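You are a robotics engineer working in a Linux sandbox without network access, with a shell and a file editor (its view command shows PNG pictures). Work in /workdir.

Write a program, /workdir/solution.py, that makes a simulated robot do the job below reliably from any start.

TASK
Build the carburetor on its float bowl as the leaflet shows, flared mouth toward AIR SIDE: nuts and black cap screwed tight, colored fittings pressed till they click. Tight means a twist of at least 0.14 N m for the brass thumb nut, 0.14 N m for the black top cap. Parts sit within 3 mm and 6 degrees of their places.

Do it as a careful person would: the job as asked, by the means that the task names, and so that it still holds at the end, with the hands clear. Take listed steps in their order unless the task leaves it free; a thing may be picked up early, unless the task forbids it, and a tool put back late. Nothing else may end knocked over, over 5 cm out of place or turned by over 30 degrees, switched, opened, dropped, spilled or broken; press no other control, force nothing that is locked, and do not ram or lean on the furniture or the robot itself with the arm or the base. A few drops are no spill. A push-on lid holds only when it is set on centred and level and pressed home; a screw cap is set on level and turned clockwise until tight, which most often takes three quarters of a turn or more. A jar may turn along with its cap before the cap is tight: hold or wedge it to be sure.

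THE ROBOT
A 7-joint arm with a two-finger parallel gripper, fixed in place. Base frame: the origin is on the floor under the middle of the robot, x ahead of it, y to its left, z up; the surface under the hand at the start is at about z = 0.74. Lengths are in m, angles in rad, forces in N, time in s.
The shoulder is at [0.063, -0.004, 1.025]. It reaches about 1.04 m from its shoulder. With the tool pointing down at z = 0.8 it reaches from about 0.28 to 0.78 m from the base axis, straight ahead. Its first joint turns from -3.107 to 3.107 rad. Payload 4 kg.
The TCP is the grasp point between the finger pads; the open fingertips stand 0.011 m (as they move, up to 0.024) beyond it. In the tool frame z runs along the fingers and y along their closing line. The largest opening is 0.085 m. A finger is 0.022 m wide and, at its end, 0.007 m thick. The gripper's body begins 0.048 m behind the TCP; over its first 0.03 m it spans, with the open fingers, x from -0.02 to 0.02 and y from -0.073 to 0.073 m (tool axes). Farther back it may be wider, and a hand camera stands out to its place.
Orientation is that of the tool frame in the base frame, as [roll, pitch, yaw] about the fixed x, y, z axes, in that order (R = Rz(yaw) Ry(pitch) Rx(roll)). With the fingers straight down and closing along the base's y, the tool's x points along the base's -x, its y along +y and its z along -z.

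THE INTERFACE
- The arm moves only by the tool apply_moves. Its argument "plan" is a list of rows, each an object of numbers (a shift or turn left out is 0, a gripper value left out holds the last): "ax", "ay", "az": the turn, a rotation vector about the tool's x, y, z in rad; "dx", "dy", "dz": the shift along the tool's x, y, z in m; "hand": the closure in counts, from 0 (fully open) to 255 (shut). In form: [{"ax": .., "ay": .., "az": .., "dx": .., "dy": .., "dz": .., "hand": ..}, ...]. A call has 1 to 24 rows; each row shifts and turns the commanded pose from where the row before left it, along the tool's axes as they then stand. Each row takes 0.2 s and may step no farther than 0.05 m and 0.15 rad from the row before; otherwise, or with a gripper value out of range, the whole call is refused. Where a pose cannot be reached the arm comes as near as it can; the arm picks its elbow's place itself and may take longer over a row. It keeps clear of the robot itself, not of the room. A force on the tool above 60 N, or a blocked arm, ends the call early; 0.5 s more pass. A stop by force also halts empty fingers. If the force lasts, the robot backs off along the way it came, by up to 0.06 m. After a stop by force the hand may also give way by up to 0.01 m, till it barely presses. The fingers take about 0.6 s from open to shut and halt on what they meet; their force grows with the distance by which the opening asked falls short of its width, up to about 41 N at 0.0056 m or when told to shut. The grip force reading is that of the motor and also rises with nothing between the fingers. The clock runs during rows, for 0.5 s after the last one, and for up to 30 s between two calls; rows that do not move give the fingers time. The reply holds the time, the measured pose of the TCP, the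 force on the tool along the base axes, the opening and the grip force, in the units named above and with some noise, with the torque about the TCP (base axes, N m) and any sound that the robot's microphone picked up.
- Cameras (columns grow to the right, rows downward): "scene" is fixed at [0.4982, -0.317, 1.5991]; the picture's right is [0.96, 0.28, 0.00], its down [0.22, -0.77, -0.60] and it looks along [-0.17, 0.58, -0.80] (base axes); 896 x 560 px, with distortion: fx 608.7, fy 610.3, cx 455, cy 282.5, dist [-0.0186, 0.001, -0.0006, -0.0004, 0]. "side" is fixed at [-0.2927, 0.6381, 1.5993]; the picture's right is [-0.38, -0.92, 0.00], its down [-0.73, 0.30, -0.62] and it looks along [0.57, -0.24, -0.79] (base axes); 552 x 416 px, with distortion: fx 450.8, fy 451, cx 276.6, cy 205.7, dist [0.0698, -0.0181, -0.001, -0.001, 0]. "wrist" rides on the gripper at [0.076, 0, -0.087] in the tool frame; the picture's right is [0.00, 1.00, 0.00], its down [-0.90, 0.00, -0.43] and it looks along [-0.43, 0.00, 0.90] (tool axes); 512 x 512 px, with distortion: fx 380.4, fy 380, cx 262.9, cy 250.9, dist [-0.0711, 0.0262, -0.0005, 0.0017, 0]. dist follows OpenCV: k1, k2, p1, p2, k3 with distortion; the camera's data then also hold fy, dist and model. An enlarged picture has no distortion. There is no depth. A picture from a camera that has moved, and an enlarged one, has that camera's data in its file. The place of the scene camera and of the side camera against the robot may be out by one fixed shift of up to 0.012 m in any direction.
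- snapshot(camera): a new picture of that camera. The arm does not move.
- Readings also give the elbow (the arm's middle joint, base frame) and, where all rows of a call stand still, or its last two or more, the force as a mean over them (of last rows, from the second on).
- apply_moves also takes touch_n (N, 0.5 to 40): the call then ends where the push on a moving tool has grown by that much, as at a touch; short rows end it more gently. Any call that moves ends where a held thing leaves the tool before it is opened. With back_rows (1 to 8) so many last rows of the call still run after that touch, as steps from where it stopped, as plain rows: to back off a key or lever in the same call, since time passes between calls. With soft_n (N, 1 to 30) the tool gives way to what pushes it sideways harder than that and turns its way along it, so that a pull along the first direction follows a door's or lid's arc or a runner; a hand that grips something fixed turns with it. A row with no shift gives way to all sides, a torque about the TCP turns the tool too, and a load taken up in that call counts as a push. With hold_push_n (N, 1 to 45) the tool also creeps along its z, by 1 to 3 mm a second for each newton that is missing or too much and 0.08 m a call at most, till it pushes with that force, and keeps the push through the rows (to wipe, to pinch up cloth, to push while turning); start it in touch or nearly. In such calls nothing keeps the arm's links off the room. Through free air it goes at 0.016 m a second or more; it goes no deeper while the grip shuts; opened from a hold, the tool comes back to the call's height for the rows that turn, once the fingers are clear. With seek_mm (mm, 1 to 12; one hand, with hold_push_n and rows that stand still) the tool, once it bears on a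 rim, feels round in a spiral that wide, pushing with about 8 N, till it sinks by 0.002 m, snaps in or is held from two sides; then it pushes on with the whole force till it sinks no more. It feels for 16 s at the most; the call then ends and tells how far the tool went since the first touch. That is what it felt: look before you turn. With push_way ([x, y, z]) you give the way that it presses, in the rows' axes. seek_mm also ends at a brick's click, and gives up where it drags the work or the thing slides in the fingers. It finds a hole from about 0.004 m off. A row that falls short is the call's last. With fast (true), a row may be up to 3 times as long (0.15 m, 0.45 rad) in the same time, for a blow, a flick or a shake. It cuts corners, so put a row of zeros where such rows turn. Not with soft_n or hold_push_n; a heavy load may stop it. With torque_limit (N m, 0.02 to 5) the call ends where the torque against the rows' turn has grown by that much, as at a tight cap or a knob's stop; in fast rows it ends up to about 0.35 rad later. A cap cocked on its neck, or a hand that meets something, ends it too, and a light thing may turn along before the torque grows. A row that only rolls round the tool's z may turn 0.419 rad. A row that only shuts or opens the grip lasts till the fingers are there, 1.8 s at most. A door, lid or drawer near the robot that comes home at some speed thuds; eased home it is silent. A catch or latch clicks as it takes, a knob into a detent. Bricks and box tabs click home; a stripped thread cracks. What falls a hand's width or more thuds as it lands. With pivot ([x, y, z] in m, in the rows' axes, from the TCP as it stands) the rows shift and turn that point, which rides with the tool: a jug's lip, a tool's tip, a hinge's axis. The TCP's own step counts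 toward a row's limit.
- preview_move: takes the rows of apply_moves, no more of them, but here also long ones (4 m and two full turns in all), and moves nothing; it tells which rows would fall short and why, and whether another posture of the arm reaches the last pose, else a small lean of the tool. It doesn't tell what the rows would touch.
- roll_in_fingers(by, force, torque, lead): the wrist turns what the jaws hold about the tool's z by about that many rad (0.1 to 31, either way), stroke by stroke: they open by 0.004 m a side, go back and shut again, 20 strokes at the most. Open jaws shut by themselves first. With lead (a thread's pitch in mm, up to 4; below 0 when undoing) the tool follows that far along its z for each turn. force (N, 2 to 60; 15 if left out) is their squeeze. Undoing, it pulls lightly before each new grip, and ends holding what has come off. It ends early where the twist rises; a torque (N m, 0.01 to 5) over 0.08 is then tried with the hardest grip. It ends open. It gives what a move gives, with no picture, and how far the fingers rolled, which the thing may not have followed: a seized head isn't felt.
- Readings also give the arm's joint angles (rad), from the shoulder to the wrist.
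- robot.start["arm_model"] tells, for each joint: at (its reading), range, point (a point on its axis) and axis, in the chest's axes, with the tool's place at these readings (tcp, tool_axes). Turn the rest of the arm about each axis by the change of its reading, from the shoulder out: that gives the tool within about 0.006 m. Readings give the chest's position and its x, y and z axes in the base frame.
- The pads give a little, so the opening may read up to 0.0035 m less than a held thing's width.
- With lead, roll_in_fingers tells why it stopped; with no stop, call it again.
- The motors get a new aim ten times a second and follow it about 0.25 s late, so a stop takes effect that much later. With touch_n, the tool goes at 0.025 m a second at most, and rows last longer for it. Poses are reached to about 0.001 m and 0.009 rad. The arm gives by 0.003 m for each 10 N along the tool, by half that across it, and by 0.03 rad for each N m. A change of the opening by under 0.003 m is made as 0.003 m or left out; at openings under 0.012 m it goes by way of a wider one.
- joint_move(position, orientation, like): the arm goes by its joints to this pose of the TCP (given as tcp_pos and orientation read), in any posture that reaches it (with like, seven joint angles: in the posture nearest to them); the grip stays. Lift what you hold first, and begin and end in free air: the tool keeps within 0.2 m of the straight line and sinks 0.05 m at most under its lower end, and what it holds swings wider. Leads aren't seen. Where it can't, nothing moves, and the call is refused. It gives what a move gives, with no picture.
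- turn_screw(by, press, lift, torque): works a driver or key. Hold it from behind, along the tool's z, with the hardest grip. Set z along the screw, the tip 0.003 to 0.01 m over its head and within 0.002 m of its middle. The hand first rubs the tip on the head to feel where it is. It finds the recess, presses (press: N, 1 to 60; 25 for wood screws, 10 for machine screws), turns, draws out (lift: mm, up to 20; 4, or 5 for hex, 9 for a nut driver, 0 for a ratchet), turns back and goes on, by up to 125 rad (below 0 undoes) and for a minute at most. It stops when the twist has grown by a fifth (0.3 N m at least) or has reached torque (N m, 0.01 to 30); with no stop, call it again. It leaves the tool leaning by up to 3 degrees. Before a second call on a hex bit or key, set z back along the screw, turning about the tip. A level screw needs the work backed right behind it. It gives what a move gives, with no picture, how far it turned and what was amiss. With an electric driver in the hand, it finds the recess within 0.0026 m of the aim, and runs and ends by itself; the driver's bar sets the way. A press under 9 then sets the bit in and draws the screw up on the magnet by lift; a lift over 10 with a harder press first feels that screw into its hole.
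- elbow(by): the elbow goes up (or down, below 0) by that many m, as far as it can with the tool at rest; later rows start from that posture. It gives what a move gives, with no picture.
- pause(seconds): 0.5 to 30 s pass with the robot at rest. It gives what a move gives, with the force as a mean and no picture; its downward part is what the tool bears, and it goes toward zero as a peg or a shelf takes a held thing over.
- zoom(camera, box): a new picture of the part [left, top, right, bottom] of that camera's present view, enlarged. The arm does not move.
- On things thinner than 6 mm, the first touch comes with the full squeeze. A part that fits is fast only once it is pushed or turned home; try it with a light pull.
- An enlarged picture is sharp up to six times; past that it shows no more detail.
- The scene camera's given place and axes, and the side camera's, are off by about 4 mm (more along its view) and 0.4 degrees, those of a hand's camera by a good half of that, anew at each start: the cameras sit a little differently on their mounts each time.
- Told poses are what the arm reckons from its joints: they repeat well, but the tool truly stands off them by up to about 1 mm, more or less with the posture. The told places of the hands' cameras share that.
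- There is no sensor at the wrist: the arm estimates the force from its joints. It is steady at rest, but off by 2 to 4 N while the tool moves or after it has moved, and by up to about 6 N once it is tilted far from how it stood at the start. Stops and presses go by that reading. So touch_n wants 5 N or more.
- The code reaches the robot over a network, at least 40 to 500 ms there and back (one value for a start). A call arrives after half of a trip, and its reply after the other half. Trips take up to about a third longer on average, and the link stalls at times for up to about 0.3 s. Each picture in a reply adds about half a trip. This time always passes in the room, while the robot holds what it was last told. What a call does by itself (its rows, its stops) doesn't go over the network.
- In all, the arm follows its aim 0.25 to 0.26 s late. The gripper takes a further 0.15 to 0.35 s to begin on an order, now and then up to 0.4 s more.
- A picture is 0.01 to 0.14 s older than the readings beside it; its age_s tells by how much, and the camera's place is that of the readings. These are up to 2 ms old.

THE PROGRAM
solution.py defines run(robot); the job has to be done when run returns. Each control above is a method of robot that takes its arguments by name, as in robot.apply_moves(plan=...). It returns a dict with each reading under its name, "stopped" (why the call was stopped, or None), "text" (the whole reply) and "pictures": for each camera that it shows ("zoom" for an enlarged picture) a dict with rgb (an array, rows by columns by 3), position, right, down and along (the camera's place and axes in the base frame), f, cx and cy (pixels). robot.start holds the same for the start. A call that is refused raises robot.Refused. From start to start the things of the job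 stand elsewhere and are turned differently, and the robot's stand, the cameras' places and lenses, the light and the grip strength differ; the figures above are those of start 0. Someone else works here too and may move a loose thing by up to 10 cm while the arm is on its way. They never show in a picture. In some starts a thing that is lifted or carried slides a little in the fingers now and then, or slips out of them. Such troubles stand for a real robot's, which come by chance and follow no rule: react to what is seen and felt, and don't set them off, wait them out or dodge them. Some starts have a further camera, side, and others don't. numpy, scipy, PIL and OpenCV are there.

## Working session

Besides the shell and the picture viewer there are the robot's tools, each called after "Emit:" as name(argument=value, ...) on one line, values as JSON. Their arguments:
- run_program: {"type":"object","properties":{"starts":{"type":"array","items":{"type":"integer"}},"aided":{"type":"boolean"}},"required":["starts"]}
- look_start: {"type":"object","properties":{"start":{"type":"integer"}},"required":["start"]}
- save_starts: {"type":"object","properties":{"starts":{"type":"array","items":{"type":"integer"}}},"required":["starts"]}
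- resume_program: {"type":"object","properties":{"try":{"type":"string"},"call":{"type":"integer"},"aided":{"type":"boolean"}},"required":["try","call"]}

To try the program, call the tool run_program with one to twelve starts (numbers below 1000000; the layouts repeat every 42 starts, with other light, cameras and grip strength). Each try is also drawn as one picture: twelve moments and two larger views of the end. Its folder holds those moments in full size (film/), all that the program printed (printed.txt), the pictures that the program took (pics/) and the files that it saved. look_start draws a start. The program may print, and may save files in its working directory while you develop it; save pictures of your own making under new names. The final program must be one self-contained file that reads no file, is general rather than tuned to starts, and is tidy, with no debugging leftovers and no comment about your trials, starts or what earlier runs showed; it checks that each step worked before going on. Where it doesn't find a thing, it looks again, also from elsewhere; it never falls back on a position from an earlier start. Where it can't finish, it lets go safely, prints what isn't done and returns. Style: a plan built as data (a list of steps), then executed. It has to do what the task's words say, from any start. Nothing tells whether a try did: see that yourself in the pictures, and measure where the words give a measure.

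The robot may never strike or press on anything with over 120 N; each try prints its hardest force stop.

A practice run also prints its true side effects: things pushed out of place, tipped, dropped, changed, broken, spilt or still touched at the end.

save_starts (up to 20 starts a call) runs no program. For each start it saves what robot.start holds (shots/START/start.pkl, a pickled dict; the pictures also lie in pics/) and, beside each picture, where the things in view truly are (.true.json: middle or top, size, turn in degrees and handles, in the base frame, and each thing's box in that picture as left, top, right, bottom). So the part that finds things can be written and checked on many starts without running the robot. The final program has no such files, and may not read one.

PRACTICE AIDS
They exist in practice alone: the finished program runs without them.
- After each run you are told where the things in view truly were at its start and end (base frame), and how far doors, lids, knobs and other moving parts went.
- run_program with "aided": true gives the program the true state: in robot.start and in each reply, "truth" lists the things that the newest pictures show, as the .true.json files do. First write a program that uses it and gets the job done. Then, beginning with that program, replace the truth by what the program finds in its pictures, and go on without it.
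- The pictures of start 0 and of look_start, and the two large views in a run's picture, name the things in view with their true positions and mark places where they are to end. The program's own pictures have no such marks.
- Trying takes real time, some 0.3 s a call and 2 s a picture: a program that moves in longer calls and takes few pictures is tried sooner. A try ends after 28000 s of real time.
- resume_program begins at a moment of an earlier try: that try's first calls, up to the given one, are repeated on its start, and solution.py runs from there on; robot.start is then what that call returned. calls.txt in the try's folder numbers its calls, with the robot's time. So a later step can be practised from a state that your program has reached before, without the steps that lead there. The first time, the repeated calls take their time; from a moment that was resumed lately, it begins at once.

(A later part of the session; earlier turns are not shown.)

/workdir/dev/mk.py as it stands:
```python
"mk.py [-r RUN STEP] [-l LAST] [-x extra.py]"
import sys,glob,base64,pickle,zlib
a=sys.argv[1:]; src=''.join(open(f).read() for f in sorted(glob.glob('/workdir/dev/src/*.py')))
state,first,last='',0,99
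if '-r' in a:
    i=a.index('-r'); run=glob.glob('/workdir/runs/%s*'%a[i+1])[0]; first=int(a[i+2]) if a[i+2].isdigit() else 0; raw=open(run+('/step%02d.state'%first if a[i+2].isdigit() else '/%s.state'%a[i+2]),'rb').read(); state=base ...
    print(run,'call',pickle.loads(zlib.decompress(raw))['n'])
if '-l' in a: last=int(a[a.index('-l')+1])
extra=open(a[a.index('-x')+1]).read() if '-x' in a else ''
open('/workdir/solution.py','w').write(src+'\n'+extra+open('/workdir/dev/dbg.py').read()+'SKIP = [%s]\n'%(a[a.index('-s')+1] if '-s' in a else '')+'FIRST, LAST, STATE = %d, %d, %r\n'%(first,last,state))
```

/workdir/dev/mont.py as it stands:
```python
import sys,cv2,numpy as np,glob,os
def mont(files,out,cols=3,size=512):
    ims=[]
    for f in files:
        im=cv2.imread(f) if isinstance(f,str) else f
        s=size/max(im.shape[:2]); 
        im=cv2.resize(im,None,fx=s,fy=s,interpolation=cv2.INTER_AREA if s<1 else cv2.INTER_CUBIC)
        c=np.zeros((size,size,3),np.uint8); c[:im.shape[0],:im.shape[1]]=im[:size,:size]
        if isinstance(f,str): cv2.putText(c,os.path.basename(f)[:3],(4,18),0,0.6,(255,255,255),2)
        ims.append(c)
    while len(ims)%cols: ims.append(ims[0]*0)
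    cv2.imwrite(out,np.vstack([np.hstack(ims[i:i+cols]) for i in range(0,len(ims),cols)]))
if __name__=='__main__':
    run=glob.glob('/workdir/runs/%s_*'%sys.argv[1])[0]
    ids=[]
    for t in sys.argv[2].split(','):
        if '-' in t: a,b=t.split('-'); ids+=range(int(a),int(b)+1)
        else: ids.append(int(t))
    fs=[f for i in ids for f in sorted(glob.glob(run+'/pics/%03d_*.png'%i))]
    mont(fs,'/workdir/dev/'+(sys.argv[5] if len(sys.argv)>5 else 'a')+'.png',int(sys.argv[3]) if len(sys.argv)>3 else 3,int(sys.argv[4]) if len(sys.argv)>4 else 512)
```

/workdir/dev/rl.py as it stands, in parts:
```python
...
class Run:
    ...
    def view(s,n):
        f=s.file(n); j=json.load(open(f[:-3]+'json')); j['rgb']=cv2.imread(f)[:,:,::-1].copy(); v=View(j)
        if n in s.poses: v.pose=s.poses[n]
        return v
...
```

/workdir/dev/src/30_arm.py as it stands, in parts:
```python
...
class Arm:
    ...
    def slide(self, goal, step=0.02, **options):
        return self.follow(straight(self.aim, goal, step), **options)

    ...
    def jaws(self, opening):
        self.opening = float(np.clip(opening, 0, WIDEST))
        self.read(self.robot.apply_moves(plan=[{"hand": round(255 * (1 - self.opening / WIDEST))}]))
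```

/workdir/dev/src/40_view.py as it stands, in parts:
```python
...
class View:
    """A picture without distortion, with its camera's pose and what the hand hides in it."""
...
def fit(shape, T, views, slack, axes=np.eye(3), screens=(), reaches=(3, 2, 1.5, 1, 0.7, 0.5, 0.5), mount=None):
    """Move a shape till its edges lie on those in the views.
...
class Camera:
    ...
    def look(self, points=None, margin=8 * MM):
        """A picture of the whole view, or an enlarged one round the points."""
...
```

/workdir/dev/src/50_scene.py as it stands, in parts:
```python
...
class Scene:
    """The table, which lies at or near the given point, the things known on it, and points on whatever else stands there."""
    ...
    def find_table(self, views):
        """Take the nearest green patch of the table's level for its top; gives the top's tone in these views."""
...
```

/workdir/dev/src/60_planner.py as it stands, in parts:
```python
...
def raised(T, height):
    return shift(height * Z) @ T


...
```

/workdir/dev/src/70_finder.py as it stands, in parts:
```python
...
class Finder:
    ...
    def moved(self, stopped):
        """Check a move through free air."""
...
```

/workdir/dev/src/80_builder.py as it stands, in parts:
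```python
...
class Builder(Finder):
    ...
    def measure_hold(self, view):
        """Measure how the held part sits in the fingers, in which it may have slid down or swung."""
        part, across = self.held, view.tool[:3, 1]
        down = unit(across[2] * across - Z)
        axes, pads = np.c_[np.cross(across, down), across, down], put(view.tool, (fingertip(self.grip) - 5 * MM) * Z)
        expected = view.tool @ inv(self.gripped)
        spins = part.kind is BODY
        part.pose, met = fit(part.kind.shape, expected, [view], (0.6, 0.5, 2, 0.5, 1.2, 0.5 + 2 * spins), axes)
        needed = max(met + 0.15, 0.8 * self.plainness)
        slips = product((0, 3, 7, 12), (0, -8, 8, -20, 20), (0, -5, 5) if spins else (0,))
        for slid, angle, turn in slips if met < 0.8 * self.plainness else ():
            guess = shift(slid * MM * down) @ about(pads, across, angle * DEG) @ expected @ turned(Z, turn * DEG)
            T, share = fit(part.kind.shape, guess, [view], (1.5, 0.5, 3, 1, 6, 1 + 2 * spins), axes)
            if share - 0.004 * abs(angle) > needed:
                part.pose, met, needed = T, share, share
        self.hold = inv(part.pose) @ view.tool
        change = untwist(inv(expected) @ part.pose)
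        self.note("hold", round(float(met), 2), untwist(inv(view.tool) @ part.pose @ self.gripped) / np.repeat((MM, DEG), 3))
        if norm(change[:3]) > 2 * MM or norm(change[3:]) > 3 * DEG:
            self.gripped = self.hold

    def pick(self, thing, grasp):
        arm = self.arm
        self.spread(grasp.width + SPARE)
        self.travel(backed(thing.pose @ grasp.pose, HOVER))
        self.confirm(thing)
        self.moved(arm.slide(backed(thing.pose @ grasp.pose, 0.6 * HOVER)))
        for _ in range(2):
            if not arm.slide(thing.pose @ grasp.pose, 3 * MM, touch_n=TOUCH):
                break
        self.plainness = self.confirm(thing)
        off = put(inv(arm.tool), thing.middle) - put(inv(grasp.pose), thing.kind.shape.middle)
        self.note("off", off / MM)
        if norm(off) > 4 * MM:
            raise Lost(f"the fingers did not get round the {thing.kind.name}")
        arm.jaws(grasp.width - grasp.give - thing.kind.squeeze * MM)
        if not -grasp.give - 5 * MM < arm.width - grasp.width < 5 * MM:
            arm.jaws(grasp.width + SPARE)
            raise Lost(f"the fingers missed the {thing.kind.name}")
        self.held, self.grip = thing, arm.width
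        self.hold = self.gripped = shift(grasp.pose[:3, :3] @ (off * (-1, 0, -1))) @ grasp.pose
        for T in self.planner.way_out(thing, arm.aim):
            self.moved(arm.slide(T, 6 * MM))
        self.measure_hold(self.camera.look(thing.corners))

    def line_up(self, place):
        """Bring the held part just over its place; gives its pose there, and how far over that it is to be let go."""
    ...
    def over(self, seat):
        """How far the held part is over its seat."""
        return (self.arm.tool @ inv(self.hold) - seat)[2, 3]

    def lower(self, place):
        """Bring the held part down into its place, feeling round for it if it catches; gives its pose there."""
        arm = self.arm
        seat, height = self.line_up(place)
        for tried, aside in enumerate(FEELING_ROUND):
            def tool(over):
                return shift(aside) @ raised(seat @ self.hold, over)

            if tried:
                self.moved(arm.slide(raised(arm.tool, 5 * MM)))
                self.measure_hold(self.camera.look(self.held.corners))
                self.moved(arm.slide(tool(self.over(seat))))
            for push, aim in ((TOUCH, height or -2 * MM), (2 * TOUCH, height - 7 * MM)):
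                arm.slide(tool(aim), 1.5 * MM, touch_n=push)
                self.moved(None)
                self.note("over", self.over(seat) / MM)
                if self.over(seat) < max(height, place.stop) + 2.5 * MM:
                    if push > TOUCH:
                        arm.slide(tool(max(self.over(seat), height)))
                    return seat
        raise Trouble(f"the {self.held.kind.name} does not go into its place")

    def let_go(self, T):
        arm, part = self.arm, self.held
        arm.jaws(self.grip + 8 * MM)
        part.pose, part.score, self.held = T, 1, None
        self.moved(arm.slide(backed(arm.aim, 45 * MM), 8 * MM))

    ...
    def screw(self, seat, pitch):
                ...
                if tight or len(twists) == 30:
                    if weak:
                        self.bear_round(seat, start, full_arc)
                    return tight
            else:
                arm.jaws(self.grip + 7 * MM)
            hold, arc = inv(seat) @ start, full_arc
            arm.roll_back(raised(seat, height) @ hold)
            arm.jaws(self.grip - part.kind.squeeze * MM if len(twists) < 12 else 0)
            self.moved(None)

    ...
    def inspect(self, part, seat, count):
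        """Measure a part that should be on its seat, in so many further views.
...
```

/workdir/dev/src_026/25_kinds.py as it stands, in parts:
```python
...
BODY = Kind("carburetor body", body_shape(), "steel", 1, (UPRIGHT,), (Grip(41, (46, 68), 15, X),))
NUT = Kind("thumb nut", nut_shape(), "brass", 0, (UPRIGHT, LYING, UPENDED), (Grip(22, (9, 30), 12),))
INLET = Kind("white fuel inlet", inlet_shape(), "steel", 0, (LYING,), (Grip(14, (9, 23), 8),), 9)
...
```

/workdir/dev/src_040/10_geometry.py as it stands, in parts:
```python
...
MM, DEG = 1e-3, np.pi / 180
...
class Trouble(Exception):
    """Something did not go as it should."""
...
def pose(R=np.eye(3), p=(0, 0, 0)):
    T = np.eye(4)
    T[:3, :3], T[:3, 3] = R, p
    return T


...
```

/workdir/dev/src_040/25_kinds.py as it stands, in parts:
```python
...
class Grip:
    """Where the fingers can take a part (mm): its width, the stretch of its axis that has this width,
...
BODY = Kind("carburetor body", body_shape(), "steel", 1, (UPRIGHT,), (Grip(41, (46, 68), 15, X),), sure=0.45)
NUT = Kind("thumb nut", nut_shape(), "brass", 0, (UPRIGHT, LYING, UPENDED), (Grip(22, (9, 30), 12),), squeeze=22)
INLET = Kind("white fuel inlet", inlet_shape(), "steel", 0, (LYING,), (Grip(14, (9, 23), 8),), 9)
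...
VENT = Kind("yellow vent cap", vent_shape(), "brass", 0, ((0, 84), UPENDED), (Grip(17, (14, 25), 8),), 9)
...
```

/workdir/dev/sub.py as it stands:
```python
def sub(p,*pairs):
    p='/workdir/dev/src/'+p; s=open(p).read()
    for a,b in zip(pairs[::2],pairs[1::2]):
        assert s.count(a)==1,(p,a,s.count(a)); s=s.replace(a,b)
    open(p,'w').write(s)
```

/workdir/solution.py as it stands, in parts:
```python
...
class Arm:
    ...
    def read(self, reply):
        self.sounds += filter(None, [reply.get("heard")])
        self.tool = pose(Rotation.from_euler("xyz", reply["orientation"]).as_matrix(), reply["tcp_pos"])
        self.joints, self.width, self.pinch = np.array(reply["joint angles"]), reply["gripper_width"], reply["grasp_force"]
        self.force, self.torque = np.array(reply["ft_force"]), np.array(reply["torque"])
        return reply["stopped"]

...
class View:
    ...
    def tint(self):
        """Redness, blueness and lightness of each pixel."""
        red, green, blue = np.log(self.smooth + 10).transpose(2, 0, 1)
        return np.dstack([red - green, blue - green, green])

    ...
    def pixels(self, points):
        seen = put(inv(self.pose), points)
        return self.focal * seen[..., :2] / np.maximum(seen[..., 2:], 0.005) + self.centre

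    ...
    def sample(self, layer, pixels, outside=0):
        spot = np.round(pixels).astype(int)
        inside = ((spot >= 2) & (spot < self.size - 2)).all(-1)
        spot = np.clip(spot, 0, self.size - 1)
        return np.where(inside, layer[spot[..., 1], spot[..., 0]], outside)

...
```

```bash
cd /workdir; for f in runs/0[2-4]*/log.txt; do if grep -q "slipped out" $f; then echo "--- $f"; grep -B7 "trouble.*slipped out" $f | cut -c1-170 | head -16; fi; done | head -120
```

```text
--- runs/026_start10/log.txt
# off [ 0.4  0.8 -0.4]
  398 apply {'n': 1, 'hand': 213} z=38.5 F=[-3.3  0.5  1. ] tz=0.040 w=21.6 g=35  
  399 apply {'n': 2} z=48.7 F=[ 0.  -0.2 -2.8] tz=-0.010 w=21.6 g=35  
  400 apply {'n': 6} z=82.9 F=[-0.7 -0.3 -1.6] tz=-0.060 w=21.6 g=35  
# hold 0.98 [ 0.   0.  -0.  -0.2 -0.2 -0. ]
#   err [ 0.1  0.3 -1.6] tilt 0/1 
  402 joint {} z=142.2 F=[-1.   1.   4.6] tz=-0.100 w=12.1 g=0 the held thing left the tool 
# trouble the thumb nut slipped out of the fingers
--- runs/026_start4/log.txt
  672 apply {'n': 2} z=142.6 F=[-0.7 -0.8 -0.5] tz=0.300 w=32.8 g=0  
  673 apply {'touch_n': 6, 'n': 13} z=104.3 F=[-0.2  0.6 -0.7] tz=0.150 w=32.8 g=0  
# confirm 0.80 [-0.1 -0.1 -0. ]
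# off [-0.8  0.   0.4]
  675 apply {'n': 1, 'hand': 213} z=104.7 F=[-0.3  0.5  0.4] tz=0.090 w=22.4 g=30  
  676 apply {'n': 2} z=104.7 F=[  4.7   4.8 -15.3] tz=0.100 w=22.4 g=29  
  677 apply {'n': 6} z=139.5 F=[-0.4 -1.3 -1.9] tz=-0.050 w=11.7 g=0 stopped in row 5: the held thing left the tool 
# trouble the thumb nut slipped out of the fingers
--- runs/031_start28/log.txt
#   err [1.4 1.8 0.1] tilt 90/90 
  300 joint {} z=137.8 F=[ 1.3 -1.  -0.6] tz=0.220 w=21.8 g=42  
  301 joint {} z=128.3 F=[ 4.4 -2.5 -3.2] tz=0.410 w=21.8 g=42  
  302 joint {} z=50.3 F=[-0.4 -3.9 24.5] tz=0.140 w=21.8 g=42  
# hold 0.99 [-0.2  0.3  0.1  0.1 -0.9  0.1]
#   err [-1.6  1.4 28.3] tilt 1/0 !!
  304 apply {'n': 5} z=21.9 F=[ 2.7 -2.   0. ] tz=0.320 w=14.1 g=0 stopped in row 5: the held thing left the tool 
# trouble the thumb nut slipped out of the fingers
--- runs/040_start57/log.txt
  433 apply {'n': 2} z=69.1 F=[ 1.3 -1.6  1.2] tz=-0.170 w=33.1 g=0  
  434 apply {'touch_n': 6, 'n': 13} z=30.0 F=[ 2.  -0.4  1. ] tz=-0.260 w=33.1 g=0  
# confirm 1.00 [ 0.1 -0.1 -0. ]
# off [-0.2 -0.6 -0.1]
  436 apply {'n': 1, 'hand': 255} z=30.4 F=[ 1.9 -0.4  1.1] tz=-0.290 w=22.0 g=26  
  437 apply {'n': 2} z=40.4 F=[ 1.6 -1.4  0.6] tz=-0.260 w=19.8 g=2  
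  438 apply {'n': 6} z=45.5 F=[-0.5 -0.9  0.3] tz=-0.170 w=0.0 g=19 stopped in row 1: the held thing left the tool 
# trouble the thumb nut slipped out of the fingers
--- runs/041_start53/log.txt
  157 apply {'n': 2} z=63.1 F=[ 1.8 -1.7  0.2] tz=0.110 w=33.6 g=0  
  158 apply {'touch_n': 6, 'n': 13} z=29.2 F=[ 0.9 -1.8  1.8] tz=0.060 w=33.6 g=0  
# confirm 0.97 [ 0.1 -0.2 -0. ]
# off [ 0.7  1.3 -0.1]
  160 apply {'n': 1, 'hand': 255} z=29.3 F=[ 0.7 -1.4  1.9] tz=0.080 w=22.0 g=42  
  161 apply {'n': 2} z=38.7 F=[-0.4  0.6 -0.4] tz=-0.230 w=22.0 g=42  
  162 apply {'n': 6} z=70.1 F=[ 2.1 -1.7  0.4] tz=-0.010 w=0.0 g=33 stopped in row 6: the held thing left the tool 
# trouble the thumb nut slipped out of the fingers
```

```bash
cd /workdir; grep -H "slipped" runs/*/printed.txt | cut -c6-120; sed -n '/== 4/,/slipped/p' runs/040_start57/log.txt | grep -E "grasp|==|examine|trouble" | cut -c1-120;  sed -n '/== 4/,/slipped/p' runs/041_start53/log.txt | grep -E "grasp|==|examine|trouble" | cut -c1-120; cat dev/src/30_arm.py
```

```text
026_start10/printed.txt:second thumb nut: the thumb nut slipped out of the fingers
026_start4/printed.txt:second thumb nut: the thumb nut slipped out of the fingers
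031_start28/printed.txt:first thumb nut: the thumb nut slipped out of the fingers
040_start57/printed.txt:second thumb nut: the thumb nut slipped out of the fingers
041_start53/printed.txt:first thumb nut: the thumb nut slipped out of the fingers
042_start104/printed.txt:first thumb nut: the thumb nut slipped out of the fingers
043_start33/printed.txt:second thumb nut: the thumb nut slipped out of the fingers
043_start36/printed.txt:first thumb nut: the thumb nut slipped out of the fingers
043_start40/printed.txt:first thumb nut: the thumb nut slipped out of the fingers
== 4 first thumb nut call 183 cpu 63 wall 563
# examine thumb nut [(0.85, 0.94, -0.0), (0.21, 0.37, 1.0), (0.84, 0.94, 0.0), (0.32, 0.49, -1.0), (0.43, 0.53, -0.0), (
# grasp (22, -60, 11.5, 2.5, 0) 0
# examine thumb nut [(0.58, 0.97, 1.0), (0.44, 0.72, 1.0), (0.16, 0.34, -0.0), (0.29, 0.52, -1.0), (0.14, 0.32, 0.0)]
# grasp (22, 0, 16.0, 0, 0) 0
== 5 second thumb nut call 424 cpu 67 wall 874
# examine thumb nut [(0.87, 0.96, 0.0), (0.4, 0.66, 1.0), (0.87, 0.96, 0.0), (0.38, 0.59, -1.0), (0.52, 0.65, 0.0), (0.5
# grasp (22, -90, 11.5, 4, 0) 0
# trouble the thumb nut slipped out of the fingers
== 4 first thumb nut call 148 cpu 79 wall 393
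# examine thumb nut [(0.86, 0.94, 0.0), (0.38, 0.63, 1.0), (0.86, 0.94, -0.0), (0.46, 0.67, -1.0), (0.52, 0.65, 0.0), (0
# grasp (22, -60, 11.5, 2.5, 0) 0
# trouble the thumb nut slipped out of the fingers


# ----------------------------------------------------------------- the arm

WIDEST = 85 * MM


def fingertip(opening):
    """How far the fingertips stand beyond the TCP."""
    return np.interp(opening / MM, (0, 22, 45, 65, 85), (24, 24.2, 22, 17.7, 11)) * MM


@cache
def hand_shape(opening):
    """Blocks round the fingers, the gripper, its camera and the wrist."""
    half, tip = opening / 2 / MM, fingertip(opening) / MM
    hand = Shape()
    for side in (-1, 1):
        for wide, inner, outer, back, front in ((11, half, half + 7.5, tip - 38, tip),
                                                (8, half, half + 13, tip - 40, tip - 7),
                                                (14, half, half + 28, tip - 54, tip - 39),
                                                (20, 0, max(63, half + 32), -104, tip - 66),
                                                (20, half, half + 32, tip - 66, tip - 54)):
            hand.block(None, (-wide, side * inner, back), (wide, side * outer, front))
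    hand.block(None, (-53, -17, -125), (98, 17, -84))
    hand.block(None, (0, -48, -165), (77, 48, -138))
    for x, y in ((47, 24), (24, 47), (40, 40)):
        hand.block(None, (-x, -y, -360), (x, y, -100))
    return hand


@cache
def releasing_shape(width):
    """The room that the hand needs to hold a part of this width and to let it go."""
    hand = Shape()
    hand.blocks = hand_shape(width).blocks[:10] + hand_shape(width + 7 * MM).blocks
    return hand


def pointing(heading, lean=0.0):
    """The tool pointing down with its camera toward heading and its fingers leaning that way."""
    return spin(Z, heading) @ spin(Y, np.pi - lean) @ spin(Z, np.pi)


def straight(start, goal, step=0.045, turn=0.14):
    """Poses on the straight way from start to goal, without the start."""
    move = untwist(inv(start) @ goal)
    count = 1 + int(max(norm(move[:3]) / step, norm(move[3:]) / turn))
    return [start @ twist(move * (k + 1) / count) for k in range(count)]


class Arm:
    """The robot, with the pose that it was last told (aim) and the pose that it reads (tool)."""

    def __init__(self, robot):
        self.robot = robot
        model = robot.start["arm_model"]
        chest = pose(np.array(robot.start["chest axes"]).T, robot.start["chest position"])
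        joints, tcp = put(chest, model["point"]), put(chest, model["tcp"])
        self.shoulder = np.r_[joints[0, :2], joints[1, 2]]
        self.links = norm(np.diff([self.shoulder, joints[3], joints[5], tcp], axis=0))
        self.limits = np.array(model["range"])
        self.sounds = []
        self.read(robot.start)
        self.aim, self.opening = self.tool, WIDEST

    def read(self, reply):
        self.sounds += filter(None, [reply.get("heard")])
        self.tool = pose(Rotation.from_euler("xyz", reply["orientation"]).as_matrix(), reply["tcp_pos"])
        self.joints, self.width, self.pinch = np.array(reply["joint angles"]), reply["gripper_width"], reply["grasp_force"]
        self.force, self.torque = np.array(reply["ft_force"]), np.array(reply["torque"])
        return reply["stopped"]

    def outward(self, point):
        return heading_of(point - self.shoulder)

    def forward(self, q):
        upper = spin(Z, q[0]) @ spin(Y, q[1])
        fore = upper @ spin(Z, -q[2]) @ spin(Y, q[3])
        tool = fore @ spin(Z, -q[4]) @ spin(Y, q[5]) @ spin(Z, np.pi - q[6])
        return pose(tool, self.shoulder + self.links @ [upper[:, 2], fore[:, 2], tool[:, 2]])

    def solve(self, poses):
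        """Joint angles with the elbow up for each pose, and how awkward they are (inf: out of reach)."""
        poses = np.reshape(poses, (-1, 4, 4))
        upper, fore, hand = self.links
        wrist = poses[:, :3, 3] - hand * poses[:, :3, 2] - self.shoulder
        span, out = norm(wrist), unit(wrist)
        q1 = np.arctan2(out[:, 1], out[:, 0])
        q2 = np.arccos(out[:, 2]) - np.arccos(np.clip((upper ** 2 + span ** 2 - fore ** 2) / (2 * upper * span), -1, 1))
        q4 = np.arccos(np.clip((span ** 2 - upper ** 2 - fore ** 2) / (2 * upper * fore), -1, 1))
        rest = (spin(Z, q1) @ spin(Y, q2 + q4)).transpose(0, 2, 1) @ poses[:, :3, :3]
        q5 = -np.arctan2(rest[:, 1, 2], rest[:, 0, 2])
        q6 = np.arccos(np.clip(rest[:, 2, 2], -1, 1))
        q7 = wrap(np.pi - np.arctan2(rest[:, 2, 1], -rest[:, 2, 0]))
        q = np.stack([q1, q2, 0 * q1, q4, q5, q6, q7], 1)
        room = np.minimum(q - self.limits[:, 0], self.limits[:, 1] - q)
        cost = 2 * (np.maximum(0.7 - room, 0) ** 2).sum(1) + 0.1 * q5 ** 2 + 0.02 * q7 ** 2
        cost[(room.min(1) < 0.1) | (q4 < 0.25) | (q6 < 0.25) | (abs(q5) > 1.7) | (norm(wrist[:, :2]) < 0.17)] = np.inf
        return q, cost

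    def swing(self, way):
        """The tool's poses as the arm goes by its joints from where it is through these poses."""
        joints, poses = np.vstack([self.joints, self.solve(way)[0]]), []
        error = (self.aim - self.forward(self.joints))[:3, 3]
        for a, b in zip(joints, joints[1:]):
            shares = np.linspace(0, 1, 3 + int(abs(b - a) @ (40, 40, 20, 30, 15, 15, 7)))[1:]
            poses += [shift(error * (1 - t)) @ self.forward(a + (b - a) * t) for t in shares]
            error = np.zeros(3)
        return poses

    def reaches(self, poses):
        return np.isfinite(self.solve(poses)[1])

    def follow(self, path, **options):
        """Go through the poses; tells why the arm stopped, if it did."""
        for first in range(0, len(path), 24):
            part = path[first:first + 24]
            rows = [dict(zip(("dx", "dy", "dz", "ax", "ay", "az"), map(float, untwist(inv(a) @ b))))
                    for a, b in zip([self.aim] + part, part)]
            stopped = self.read(self.robot.apply_moves(plan=rows, **options))
            self.aim = part[-1]
            if stopped:
                self.aim = self.tool
                return stopped
        return None

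    def slide(self, goal, step=0.02, **options):
        return self.follow(straight(self.aim, goal, step), **options)

    def roll_back(self, goal):
        """Go to a pose near by that lies back round the tool's own axis."""
        angle = (heading_of((inv(goal) @ self.aim)[:3, 0]) + 0.1) % (2 * np.pi) - 0.1
        return self.follow([goal @ turned(Z, turn) for turn in np.linspace(angle, 0, 2 + int(angle / 0.4))])

    def go(self, goal):
        """Go by the joints; tells why the arm stopped, if it did."""
        angles, joints = Rotation.from_matrix(goal[:3, :3]).as_euler("xyz").tolist(), self.solve(goal)[0][0].tolist()
        try:
            stopped = self.read(self.robot.joint_move(position=goal[:3, 3].tolist(), orientation=angles, like=joints))
        except self.robot.Refused:
            way = [self.aim] + self.swing([goal])[1:-1:2] + [goal]
            return self.follow([T for a, b in zip(way, way[1:]) for T in straight(a, b)])
        self.aim = self.tool if stopped else goal
        return stopped

    def jaws(self, opening):
        self.opening = float(np.clip(opening, 0, WIDEST))
        self.read(self.robot.apply_moves(plan=[{"hand": round(255 * (1 - self.opening / WIDEST))}]))
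```

```bash
cd /workdir; cat dev/tb.py; cat dev/rl.py; ls shots | tr '\n' ' '; ls runs/043_start30/pics | head -30 | tr '\n' ' '
```

```text
import sys; sys.path.insert(0,'dev')
from rl import *
from mont import mont
ims=[]
for f in sorted(glob.glob('shots/*/start.pkl'),key=lambda f:int(f.split('/')[1]))[int(sys.argv[1]):int(sys.argv[2])]:
    s=pickle.load(open(f,'rb')); im=np.zeros((150,150,3),np.uint8); px=lambda p:(int(round(75-p[1]*50)),int(round(80-p[0]*50)))
    for ch,name in ((1,'scene'),(2,'side')):
        if name not in s['pictures']: continue
        S=Scene(np.array(s['tcp_pos'])) if Scene.__init__.__code__.co_argcount>1 else Scene()
        try: S.find_table([View(s['pictures'][name])])
        except Trouble: print(f,name,'none')
        for p in S.top: im[px(p)[1],px(p)[0],ch]=200
    cv2.circle(im,px((0,0)),2,(255,255,255),-1); cv2.circle(im,px(s['tcp_pos']),2,(255,80,0),-1)
    cv2.putText(im,f.split('/')[1],(2,145),0,.4,(255,255,255),1); ims.append(im)
mont(ims,'dev/a.png',10,150)
"load a run: views by Tap number"
import glob,pickle,json,zlib,numpy as np,cv2,os,re
exec(''.join(open(f).read() for f in sorted(glob.glob('/workdir/dev/src/*.py'))))
np.set_printoptions(precision=2,suppress=True,linewidth=200)
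KN = {k.name: k for k in list(globals().values()) if isinstance(k, Kind)}
class Run:
    def __init__(s,name):
        s.dir=sorted(glob.glob('/workdir/runs/%s*'%name))[0]; s.fits=pickle.load(open(s.dir+'/fits.pkl','rb'))
        s.js={f:json.load(open(f)) for f in glob.glob(s.dir+'/pics/*.json') if 'true' not in f and ('zoom' in f or 'wrist' in f)}
        s.poses={n:P for f in s.fits for n,P in f[5]}
        calls=[l.split() for l in open(s.dir+'/calls.txt') if l[0].isdigit()]
        txt=open(s.dir+'/log.txt').read(); logged={int(x) for x in re.findall(r'^  (\d+) ',txt,re.M)}; last=int(re.findall(r'calls (\d+)',txt)[-1])
        s.shots=[n for n in range(min(logged),last+1) if n not in logged]
        s.files=sorted(glob.glob(s.dir+'/pics/*.png'),key=lambda f:int(os.path.basename(f).split('_')[0]))
        s.files=[f for f in s.files if not os.path.basename(f).startswith('000')]; s.files=s.files[-len(s.shots):]
    def file(s,n): return s.files[s.shots.index(n)-len(s.shots)]
    def view(s,n):
        f=s.file(n); j=json.load(open(f[:-3]+'json')); j['rgb']=cv2.imread(f)[:,:,::-1].copy(); v=View(j)
        if n in s.poses: v.pose=s.poses[n]
        return v
    def state(s,name): return pickle.loads(zlib.decompress(open(s.dir+'/'+name+'.state','rb').read()))
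def overlay(v,shape,T,col=(0,255,255)):
    im=v.rgb[:,:,::-1].copy(); sp,_=shape.edges(put(inv(T),v.pose[:3,3]))
    for p in v.pixels(put(T,sp)): cv2.circle(im,tuple(np.round(p*16).astype(int).tolist()),24,col,-1,cv2.LINE_AA,4)
    return im
0 1 10 11 12 13 14 15 16 17 18 19 2 20 21 22 23 24 25 26 27 28 29 3 30 31 32 33 34 35 36 37 38 39 4 40 41 5 6 7 72 73 74 75 76 77 78 79 8 9 000_scene.json 000_scene.png 000_side.json 000_side.png 000_wrist.json 000_wrist.png 004_wrist.json 004_wrist.png 006_wrist.json 006_wrist.png 009_wrist.json 009_wrist.png 011_wrist.json 011_wrist.png 014_wrist.json 014_wrist.png 016_wrist.json 016_wrist.png 019_wrist.json 019_wrist.png 022_wrist.json 022_wrist.png 025_wrist.json 025_wrist.png 026_scene.json 026_scene.png 027_side.json 027_side.png 030_zoom.json 030_zoom.png 
```

```bash
cd /workdir; cat > dev/tones.py <<'EOF'
import sys; sys.path.insert(0,'dev')
from rl import *
seen={}
for d in sorted(glob.glob('runs/*_start*'))+sorted(glob.glob('shots/*')):
    n=int(re.findall(r'(\d+)$',d)[0])
    if os.path.exists(d+'/pics/000_scene.png') and (n not in seen or len(glob.glob(d+'/pics/0[0-2]*_wrist.png'))>8): 
        if n not in seen or not glob.glob(seen[n]+'/pics/02*_wrist.png'): seen[n]=d
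def load(f):
    j=json.load(open(f[:-3]+'json')); j['rgb']=cv2.imread(f)[:,:,::-1].copy(); return View(j)
R={'scene':[],'side':[],'wrist':[]}
for n,d in sorted(seen.items()):
    near=load(d+'/pics/000_wrist.png').pose[:3,3]
    for c in R:
        fs=sorted(glob.glob(d+'/pics/0[0-2]*_%s.png'%c)); fs=fs[1:10] if c=='wrist' else fs[:1]
        if not fs or c=='wrist' and len(fs)<8: continue
        S=Scene(near)
        try: t=S.find_table([load(f) for f in fs]); R[c].append((n,*t,len(S.top)))
        except Trouble: print(n,c,'none')
for c,r in R.items():
    r=np.array(r); print(c,len(r)); 
    for k,name in enumerate(('red','blue','light','cells'),1):
        o=np.argsort(r[:,k]); print('  ',name,[(int(r[i,0]),round(r[i,k],2)) for i in (*o[:3],*o[-3:])].__repr__().replace('np.float64',''))
EOF
python3 dev/tones.py
```

```text
scene 86
   red [(12, (-0.3)), (42, (-0.3)), (25, (-0.28)), (76, (-0.11)), (84, (-0.11)), (77, (-0.1))]
   blue [(40, (-0.32)), (47, (-0.29)), (90, (-0.29)), (43, (-0.13)), (103, (-0.13)), (42, (-0.11))]
   light [(50, (4.68)), (19, (4.7)), (103, (4.75)), (54, (5.1)), (42, (5.11)), (38, (5.19))]
   cells [(63, (758.0)), (66, (810.0)), (92, (812.0)), (16, (1464.0)), (7, (1507.0)), (97, (1602.0))]
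side 86
   red [(49, (-0.32)), (1, (-0.29)), (12, (-0.28)), (39, (-0.12)), (84, (-0.1)), (51, (-0.1))]
   blue [(63, (-0.31)), (47, (-0.3)), (66, (-0.29)), (103, (-0.12)), (64, (-0.1)), (43, (-0.09))]
   light [(20, (4.39)), (31, (4.73)), (63, (4.75)), (34, (5.11)), (27, (5.12)), (39, (5.15))]
   cells [(24, (485.0)), (27, (751.0)), (64, (752.0)), (18, (1405.0)), (73, (1405.0)), (20, (1499.0))]
wrist 78
   red [(12, (-0.3)), (31, (-0.27)), (25, (-0.27)), (27, (-0.12)), (84, (-0.12)), (63, (-0.11))]
   blue [(63, (-0.28)), (32, (-0.28)), (40, (-0.28)), (43, (-0.13)), (103, (-0.11)), (105, (-0.11))]
   light [(8, (4.69)), (19, (4.69)), (37, (4.75)), (27, (5.1)), (18, (5.11)), (98, (5.2))]
   cells [(37, (724.0)), (40, (941.0)), (32, (1126.0)), (59, (1636.0)), (42, (1647.0)), (5, (1657.0))]
```

```bash
cd /workdir; cp -r dev/src dev/src_044; cat > /tmp/e1.py <<'EOF'
import sys; sys.path.insert(0,'dev')
from sub import sub
sub('25_kinds.py', '(Grip(22, (9, 30), 12),), squeeze=22)', '(Grip(22, (9, 30), 12),))')
sub('80_builder.py',
'''        spins = part.kind is BODY
        part.pose, met = fit(part.kind.shape, expected, [view], (0.6, 0.5, 2, 0.5, 1.2, 0.5 + 2 * spins), axes)
''','''        spins, rocks = part.kind is BODY, part.kind is VENT
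        part.pose, met = fit(part.kind.shape, expected, [view], (0.6, 0.5, 2, 0.5 + 4 * rocks, 1.2, 0.5 + 2 * spins), axes)
''',
'''[view], (1.5, 0.5, 3, 1, 6, 1 + 2 * spins), axes)''','''[view], (1.5, 0.5, 3, 1 + 4 * rocks, 6, 1 + 2 * spins), axes)''',
'''                        arm.slide(tool(max(self.over(seat), height)))
                    return seat
''','''                        arm.slide(tool(max(self.over(seat), height)))
                    if place.onto and part.kind.peg and self.inspect(part, raised(seat, self.over(seat)), 0)[0] > 4 * MM and tried:
                        raise Trouble(f"the {part.kind.name} went beside its hole")
                    return seat
''',
'''        arm = self.arm
        seat, height = self.line_up(place)
''','''        arm, part = self.arm, self.held
        seat, height = self.line_up(place)
''',
'''self.measure_hold(self.camera.look(self.held.corners))
                self.moved(arm.slide(tool(self.over(seat))))''','''self.measure_hold(self.camera.look(part.corners))
                self.moved(arm.slide(tool(self.over(seat))))''',
'''raise Trouble(f"the {self.held.kind.name} does not go into its place")''','''raise Trouble(f"the {part.kind.name} does not go into its place")''',
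'''            arm.jaws(self.grip - part.kind.squeeze * MM if len(twists) < 12 else 0)
''','''            arm.jaws(0 if part.kind is NUT or len(twists) >= 12 else self.grip - part.kind.squeeze * MM)
''')
EOF
python3 /tmp/e1.py; awk 'length>135{print FILENAME": "FNR": "length}' dev/src/*.py; cat dev/br.sh; cat dev/final.py
```

```text
dev/src/50_scene.py: 108: 136
#!/bin/bash
# brief log
awk '/^# (grasp|over|check|trouble|truth|twist|variant)|^==|^Traceback|Error|^cpu/{print}' $1/log.txt | cut -c1-${2:-110} | awk '/^# (over|twist)/{printf "%s ", $3; next} {print}'
import glob, re
src = ''.join(open(f).read() for f in sorted(glob.glob('/workdir/dev/src/*.py')))
src = src.replace('    def note(self, *words):\n        pass\n\n', '')
src = re.sub(r'^ *self\.note\(.*\n', '', src, flags=re.M)
open('/workdir/solution.py', 'w').write(src)
compile(src, 'solution.py', 'exec')
```

```bash
cd /workdir; cat dev/src/10_geometry.py | sed -n '95,256p'; sed -n 105,112p dev/src/50_scene.py
```

```text
    """Unit vectors all round an axis."""
    a = unit(np.cross(axis, X if abs(axis[0]) < 0.8 else Y))
    angles = (np.arange(count)[:, None] + 0.5) * 2 * np.pi / count
    return a * np.cos(angles) + np.cross(axis, a) * np.sin(angles)


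def grid(*axes):
    return np.stack(np.meshgrid(*axes, indexing="ij"), -1).reshape(-1, len(axes))


class Shape:
    """A thing as coloured cones, blocks and thin plates, with its sharp edges.

    bore: the radius and the height of an opening down its axis, through which one can look in.
    """

    def __init__(self, bore=None):
        self.cones, self.blocks, self.plates, self.spots, self.ways, self.bore = [], [], [], [], [], bore

    def ring(self, centre, radius, axis=Z):
        out = circle(axis, 12 + 2 * round(radius))
        self.spots.append((centre + radius * out) * MM)
        self.ways.append(np.cross(axis, out))
        return self

    def line(self, *corners):
        for a, b in zip(np.array(corners, float), np.array(corners[1:], float)):
            count = 2 + round(norm(b - a) / 5)
            self.spots.append((a + (b - a) * (np.arange(count)[:, None] + 1) / (count + 1)) * MM)
            self.ways.append(np.tile(unit(b - a), (count, 1)))
        return self

    def frame(self, x, y, z):
        return self.line((x, y, z), (-x, y, z), (-x, -y, z), (x, -y, z), (x, y, z))

    def cone(self, colour, a, b, ra, rb, outlined=True):
        self.cones.append((np.array(a) * MM, np.array(b) * MM, ra * MM, rb * MM, colour, outlined))
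        return self

    def block(self, colour, a, b):
        self.blocks.append((np.minimum(a, b) * MM, np.maximum(a, b) * MM, colour))
        return self

    def plate(self, colour, *corners):
        self.plates.append((np.array(corners) * MM, colour))
        return self

    def lathe(self, colour, *profile, at=(0, 0), outlined=True):
        """A turned piece from (radius, height) pairs, bottom first."""
        for (ra, za), (rb, zb) in zip(profile, profile[1:]):
            if zb > za:
                self.cone(colour, (*at, za), (*at, zb), ra, rb, outlined and zb - za > 2.5)
        return self

    def rings(self, *profile, at=(0, 0)):
        for radius, z in profile:
            self.ring((*at, z), radius)
        return self

    def edges(self, eye):
        """Points and directions of the edges and outlines as seen from eye."""
        spots, ways = list(self.spots), list(self.ways)
        for a, b, ra, rb, _, outlined in self.cones:
            length, axis = norm(b - a), unit(b - a)
            height = (eye - a) @ axis
            out = eye - a - height * axis
            cos = (ra + (rb - ra) * height / length) / (norm(out) + 1e-9)
            if not outlined or abs(cos) > 0.9:
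                continue
            count = 3 + round(length / (2.5 * MM))
            along = (np.arange(count)[:, None] + 1) / (count + 1)
            for side in (-1, 1):
                w = cos * unit(out) + side * np.sqrt(1 - cos ** 2) * np.cross(axis, unit(out))
                p, q = a + ra * w, b + rb * w
                spots.append(p + (q - p) * along)
                ways.append(np.tile(unit(q - p), (count, 1)))
        spots, ways = np.vstack(spots), np.vstack(ways)
        shown = ~self.hides(spots, eye)
        return spots[shown], ways[shown]

    def hides(self, points, eye, skin=0.15 * MM):
        """Which of the points this shape hides from eye."""
        ray, hit = eye - points, np.zeros(len(points), bool)
        with np.errstate(all="ignore"):
            for low, high, _ in self.blocks:
                t0, t1 = (low + skin - points) / ray, (high - skin - points) / ray
                hit |= np.maximum(np.minimum(t0, t1).max(1), 0) < np.minimum(np.maximum(t0, t1).min(1), 1)
            for corners, _ in self.plates:
                sides = np.roll(corners, -1, 0) - corners
                normal = np.cross(*sides[:2])
                t = (corners[0] - points) @ normal / (ray @ normal)
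                inside = np.cross(sides, (points + t[:, None] * ray)[:, None] - corners) @ normal > 0
                hit |= (t > 0.002) & (t < 1) & inside.all(1)
            for a, b, ra, rb, _, _ in self.cones:
                length, axis = norm(b - a), unit(b - a)
                height, rise = (points - a) @ axis, ray @ axis
                out, away = points - a - height[:, None] * axis, ray - rise[:, None] * axis
                t0, t1 = -height / rise, (length - height) / rise
                first, last = np.maximum(np.minimum(t0, t1), 0), np.minimum(np.maximum(t0, t1), 1)
                nearest = np.clip(-(out * away).sum(1) / (away * away).sum(1), first, last)
                for t in (first, last, nearest):
                    radius = ra + (rb - ra) * (height + t * rise) / length
                    hit |= (last - first > 1e-4) & (norm(out + t[:, None] * away) < radius - skin)
            if self.bore:
                radius, top = np.array(self.bore) * MM
                rim = points + ray * (top - points[:, 2:]) / ray[:, 2:]
                hit = np.where(norm(points[:, :2]) < radius, (points[:, 2] < top - skin) & (norm(rim[:, :2]) > radius + skin), hit)
        return hit

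    @cached_property
    def solids(self):
        """The corners and the colour of each convex piece."""
        pieces = [(grid(*zip(low, high)), colour) for low, high, colour in self.blocks] + self.plates
        for a, b, ra, rb, colour, _ in self.cones:
            out = circle(unit(b - a), 16)
            pieces.append((np.vstack([a + ra * out, b + rb * out]), colour))
        return pieces

    @cached_property
    def corners(self):
        return np.vstack([corners for corners, _ in self.solids])

    @cached_property
    def colours(self):
        return list(dict.fromkeys(colour for _, colour in self.solids))

    @cached_property
    def pieces(self):
        """For each piece that shows: its rows in corners, and the number of its colour."""
        ends = np.cumsum([len(corners) for corners, _ in self.solids])
        return [(slice(end - len(corners), end), 1 + self.colours.index(colour))
                for end, (corners, colour) in zip(ends, self.solids) if colour != "air"]

    @cached_property
    def middle(self):
        return (self.corners.min(0) + self.corners.max(0)) / 2

    @cached_property
    def top(self):
        return self.corners[:, 2].max()

    @cached_property
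    def reach(self):
        return norm(self.corners - self.middle).max()

    @cached_property
    def skin(self):
        """Points all over the surface."""
        gap, points = 4 * MM, []
        for low, high, _ in self.blocks:
            inside = grid(*(np.linspace(a, b, 2 + int((b - a) / gap)) for a, b in zip(low, high)))
            points.append(inside[((inside == low) | (inside == high)).any(1)])
        for corners, _ in self.plates:
            a, b, c, d = corners[[0, 1, 2, -1]]
            u, v = grid(*(np.linspace(0, 1, 2 + int(norm(side) / (1.5 * gap))) for side in (b - a, d - a))).T[..., None]
            points.append((a + u * (b - a)) * (1 - v) + (d + u * (c - d)) * v)
        for a, b, ra, rb, _, _ in self.cones:
            out = circle(unit(b - a), 8 + int(7 * max(ra, rb) / gap))
            points += [a + (b - a) * t + (ra + (rb - ra) * t) * out
                       for t in np.linspace(0, 1, 2 + int(norm(b - a) / gap))]
            points += [end + r * t * out for end, r in ((a, ra), (b, rb)) for t in np.arange(0, 1, gap / r)]
        return np.vstack(points)
    def find_table(self, views):
        """Take the nearest green patch of the table's level for its top; gives the top's tone in these views."""
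        cells = grid(np.arange(-1.2, 1.2, 0.02), np.arange(-1.2, 1.2, 0.02), [self.table])
        tints = np.array([[view.sample(view.tint[..., k] * (view.blind == 0), view.pixels(cells)) for view in views] for k in range(3)])
        red, blue, light = tints
        green = (red < -0.04) & (-0.55 < blue) & (blue < 0) & (light > 3.8)
        patches = ndimage.label(ndimage.binary_opening(green.any(0).reshape(120, 120)))[0].ravel()
        if not patches.any():
```

```bash
cd /workdir; cat > /tmp/e2.py <<'EOF'
import sys; sys.path.insert(0,'dev')
from sub import sub
sub('50_scene.py','''        tints = np.array([[view.sample(view.tint[..., k] * (view.blind == 0), view.pixels(cells)) for view in views] for k in range(3)])
''','''        tints = np.array([[view.sample(view.tint[..., k] * (view.blind == 0), view.pixels(cells)) for view in views]
                          for k in range(3)])
''')
EOF
python3 /tmp/e2.py; python3 dev/mk.py; python3 -c "compile(open('solution.py').read(),'s','exec')"
```

```text
(no output)
```

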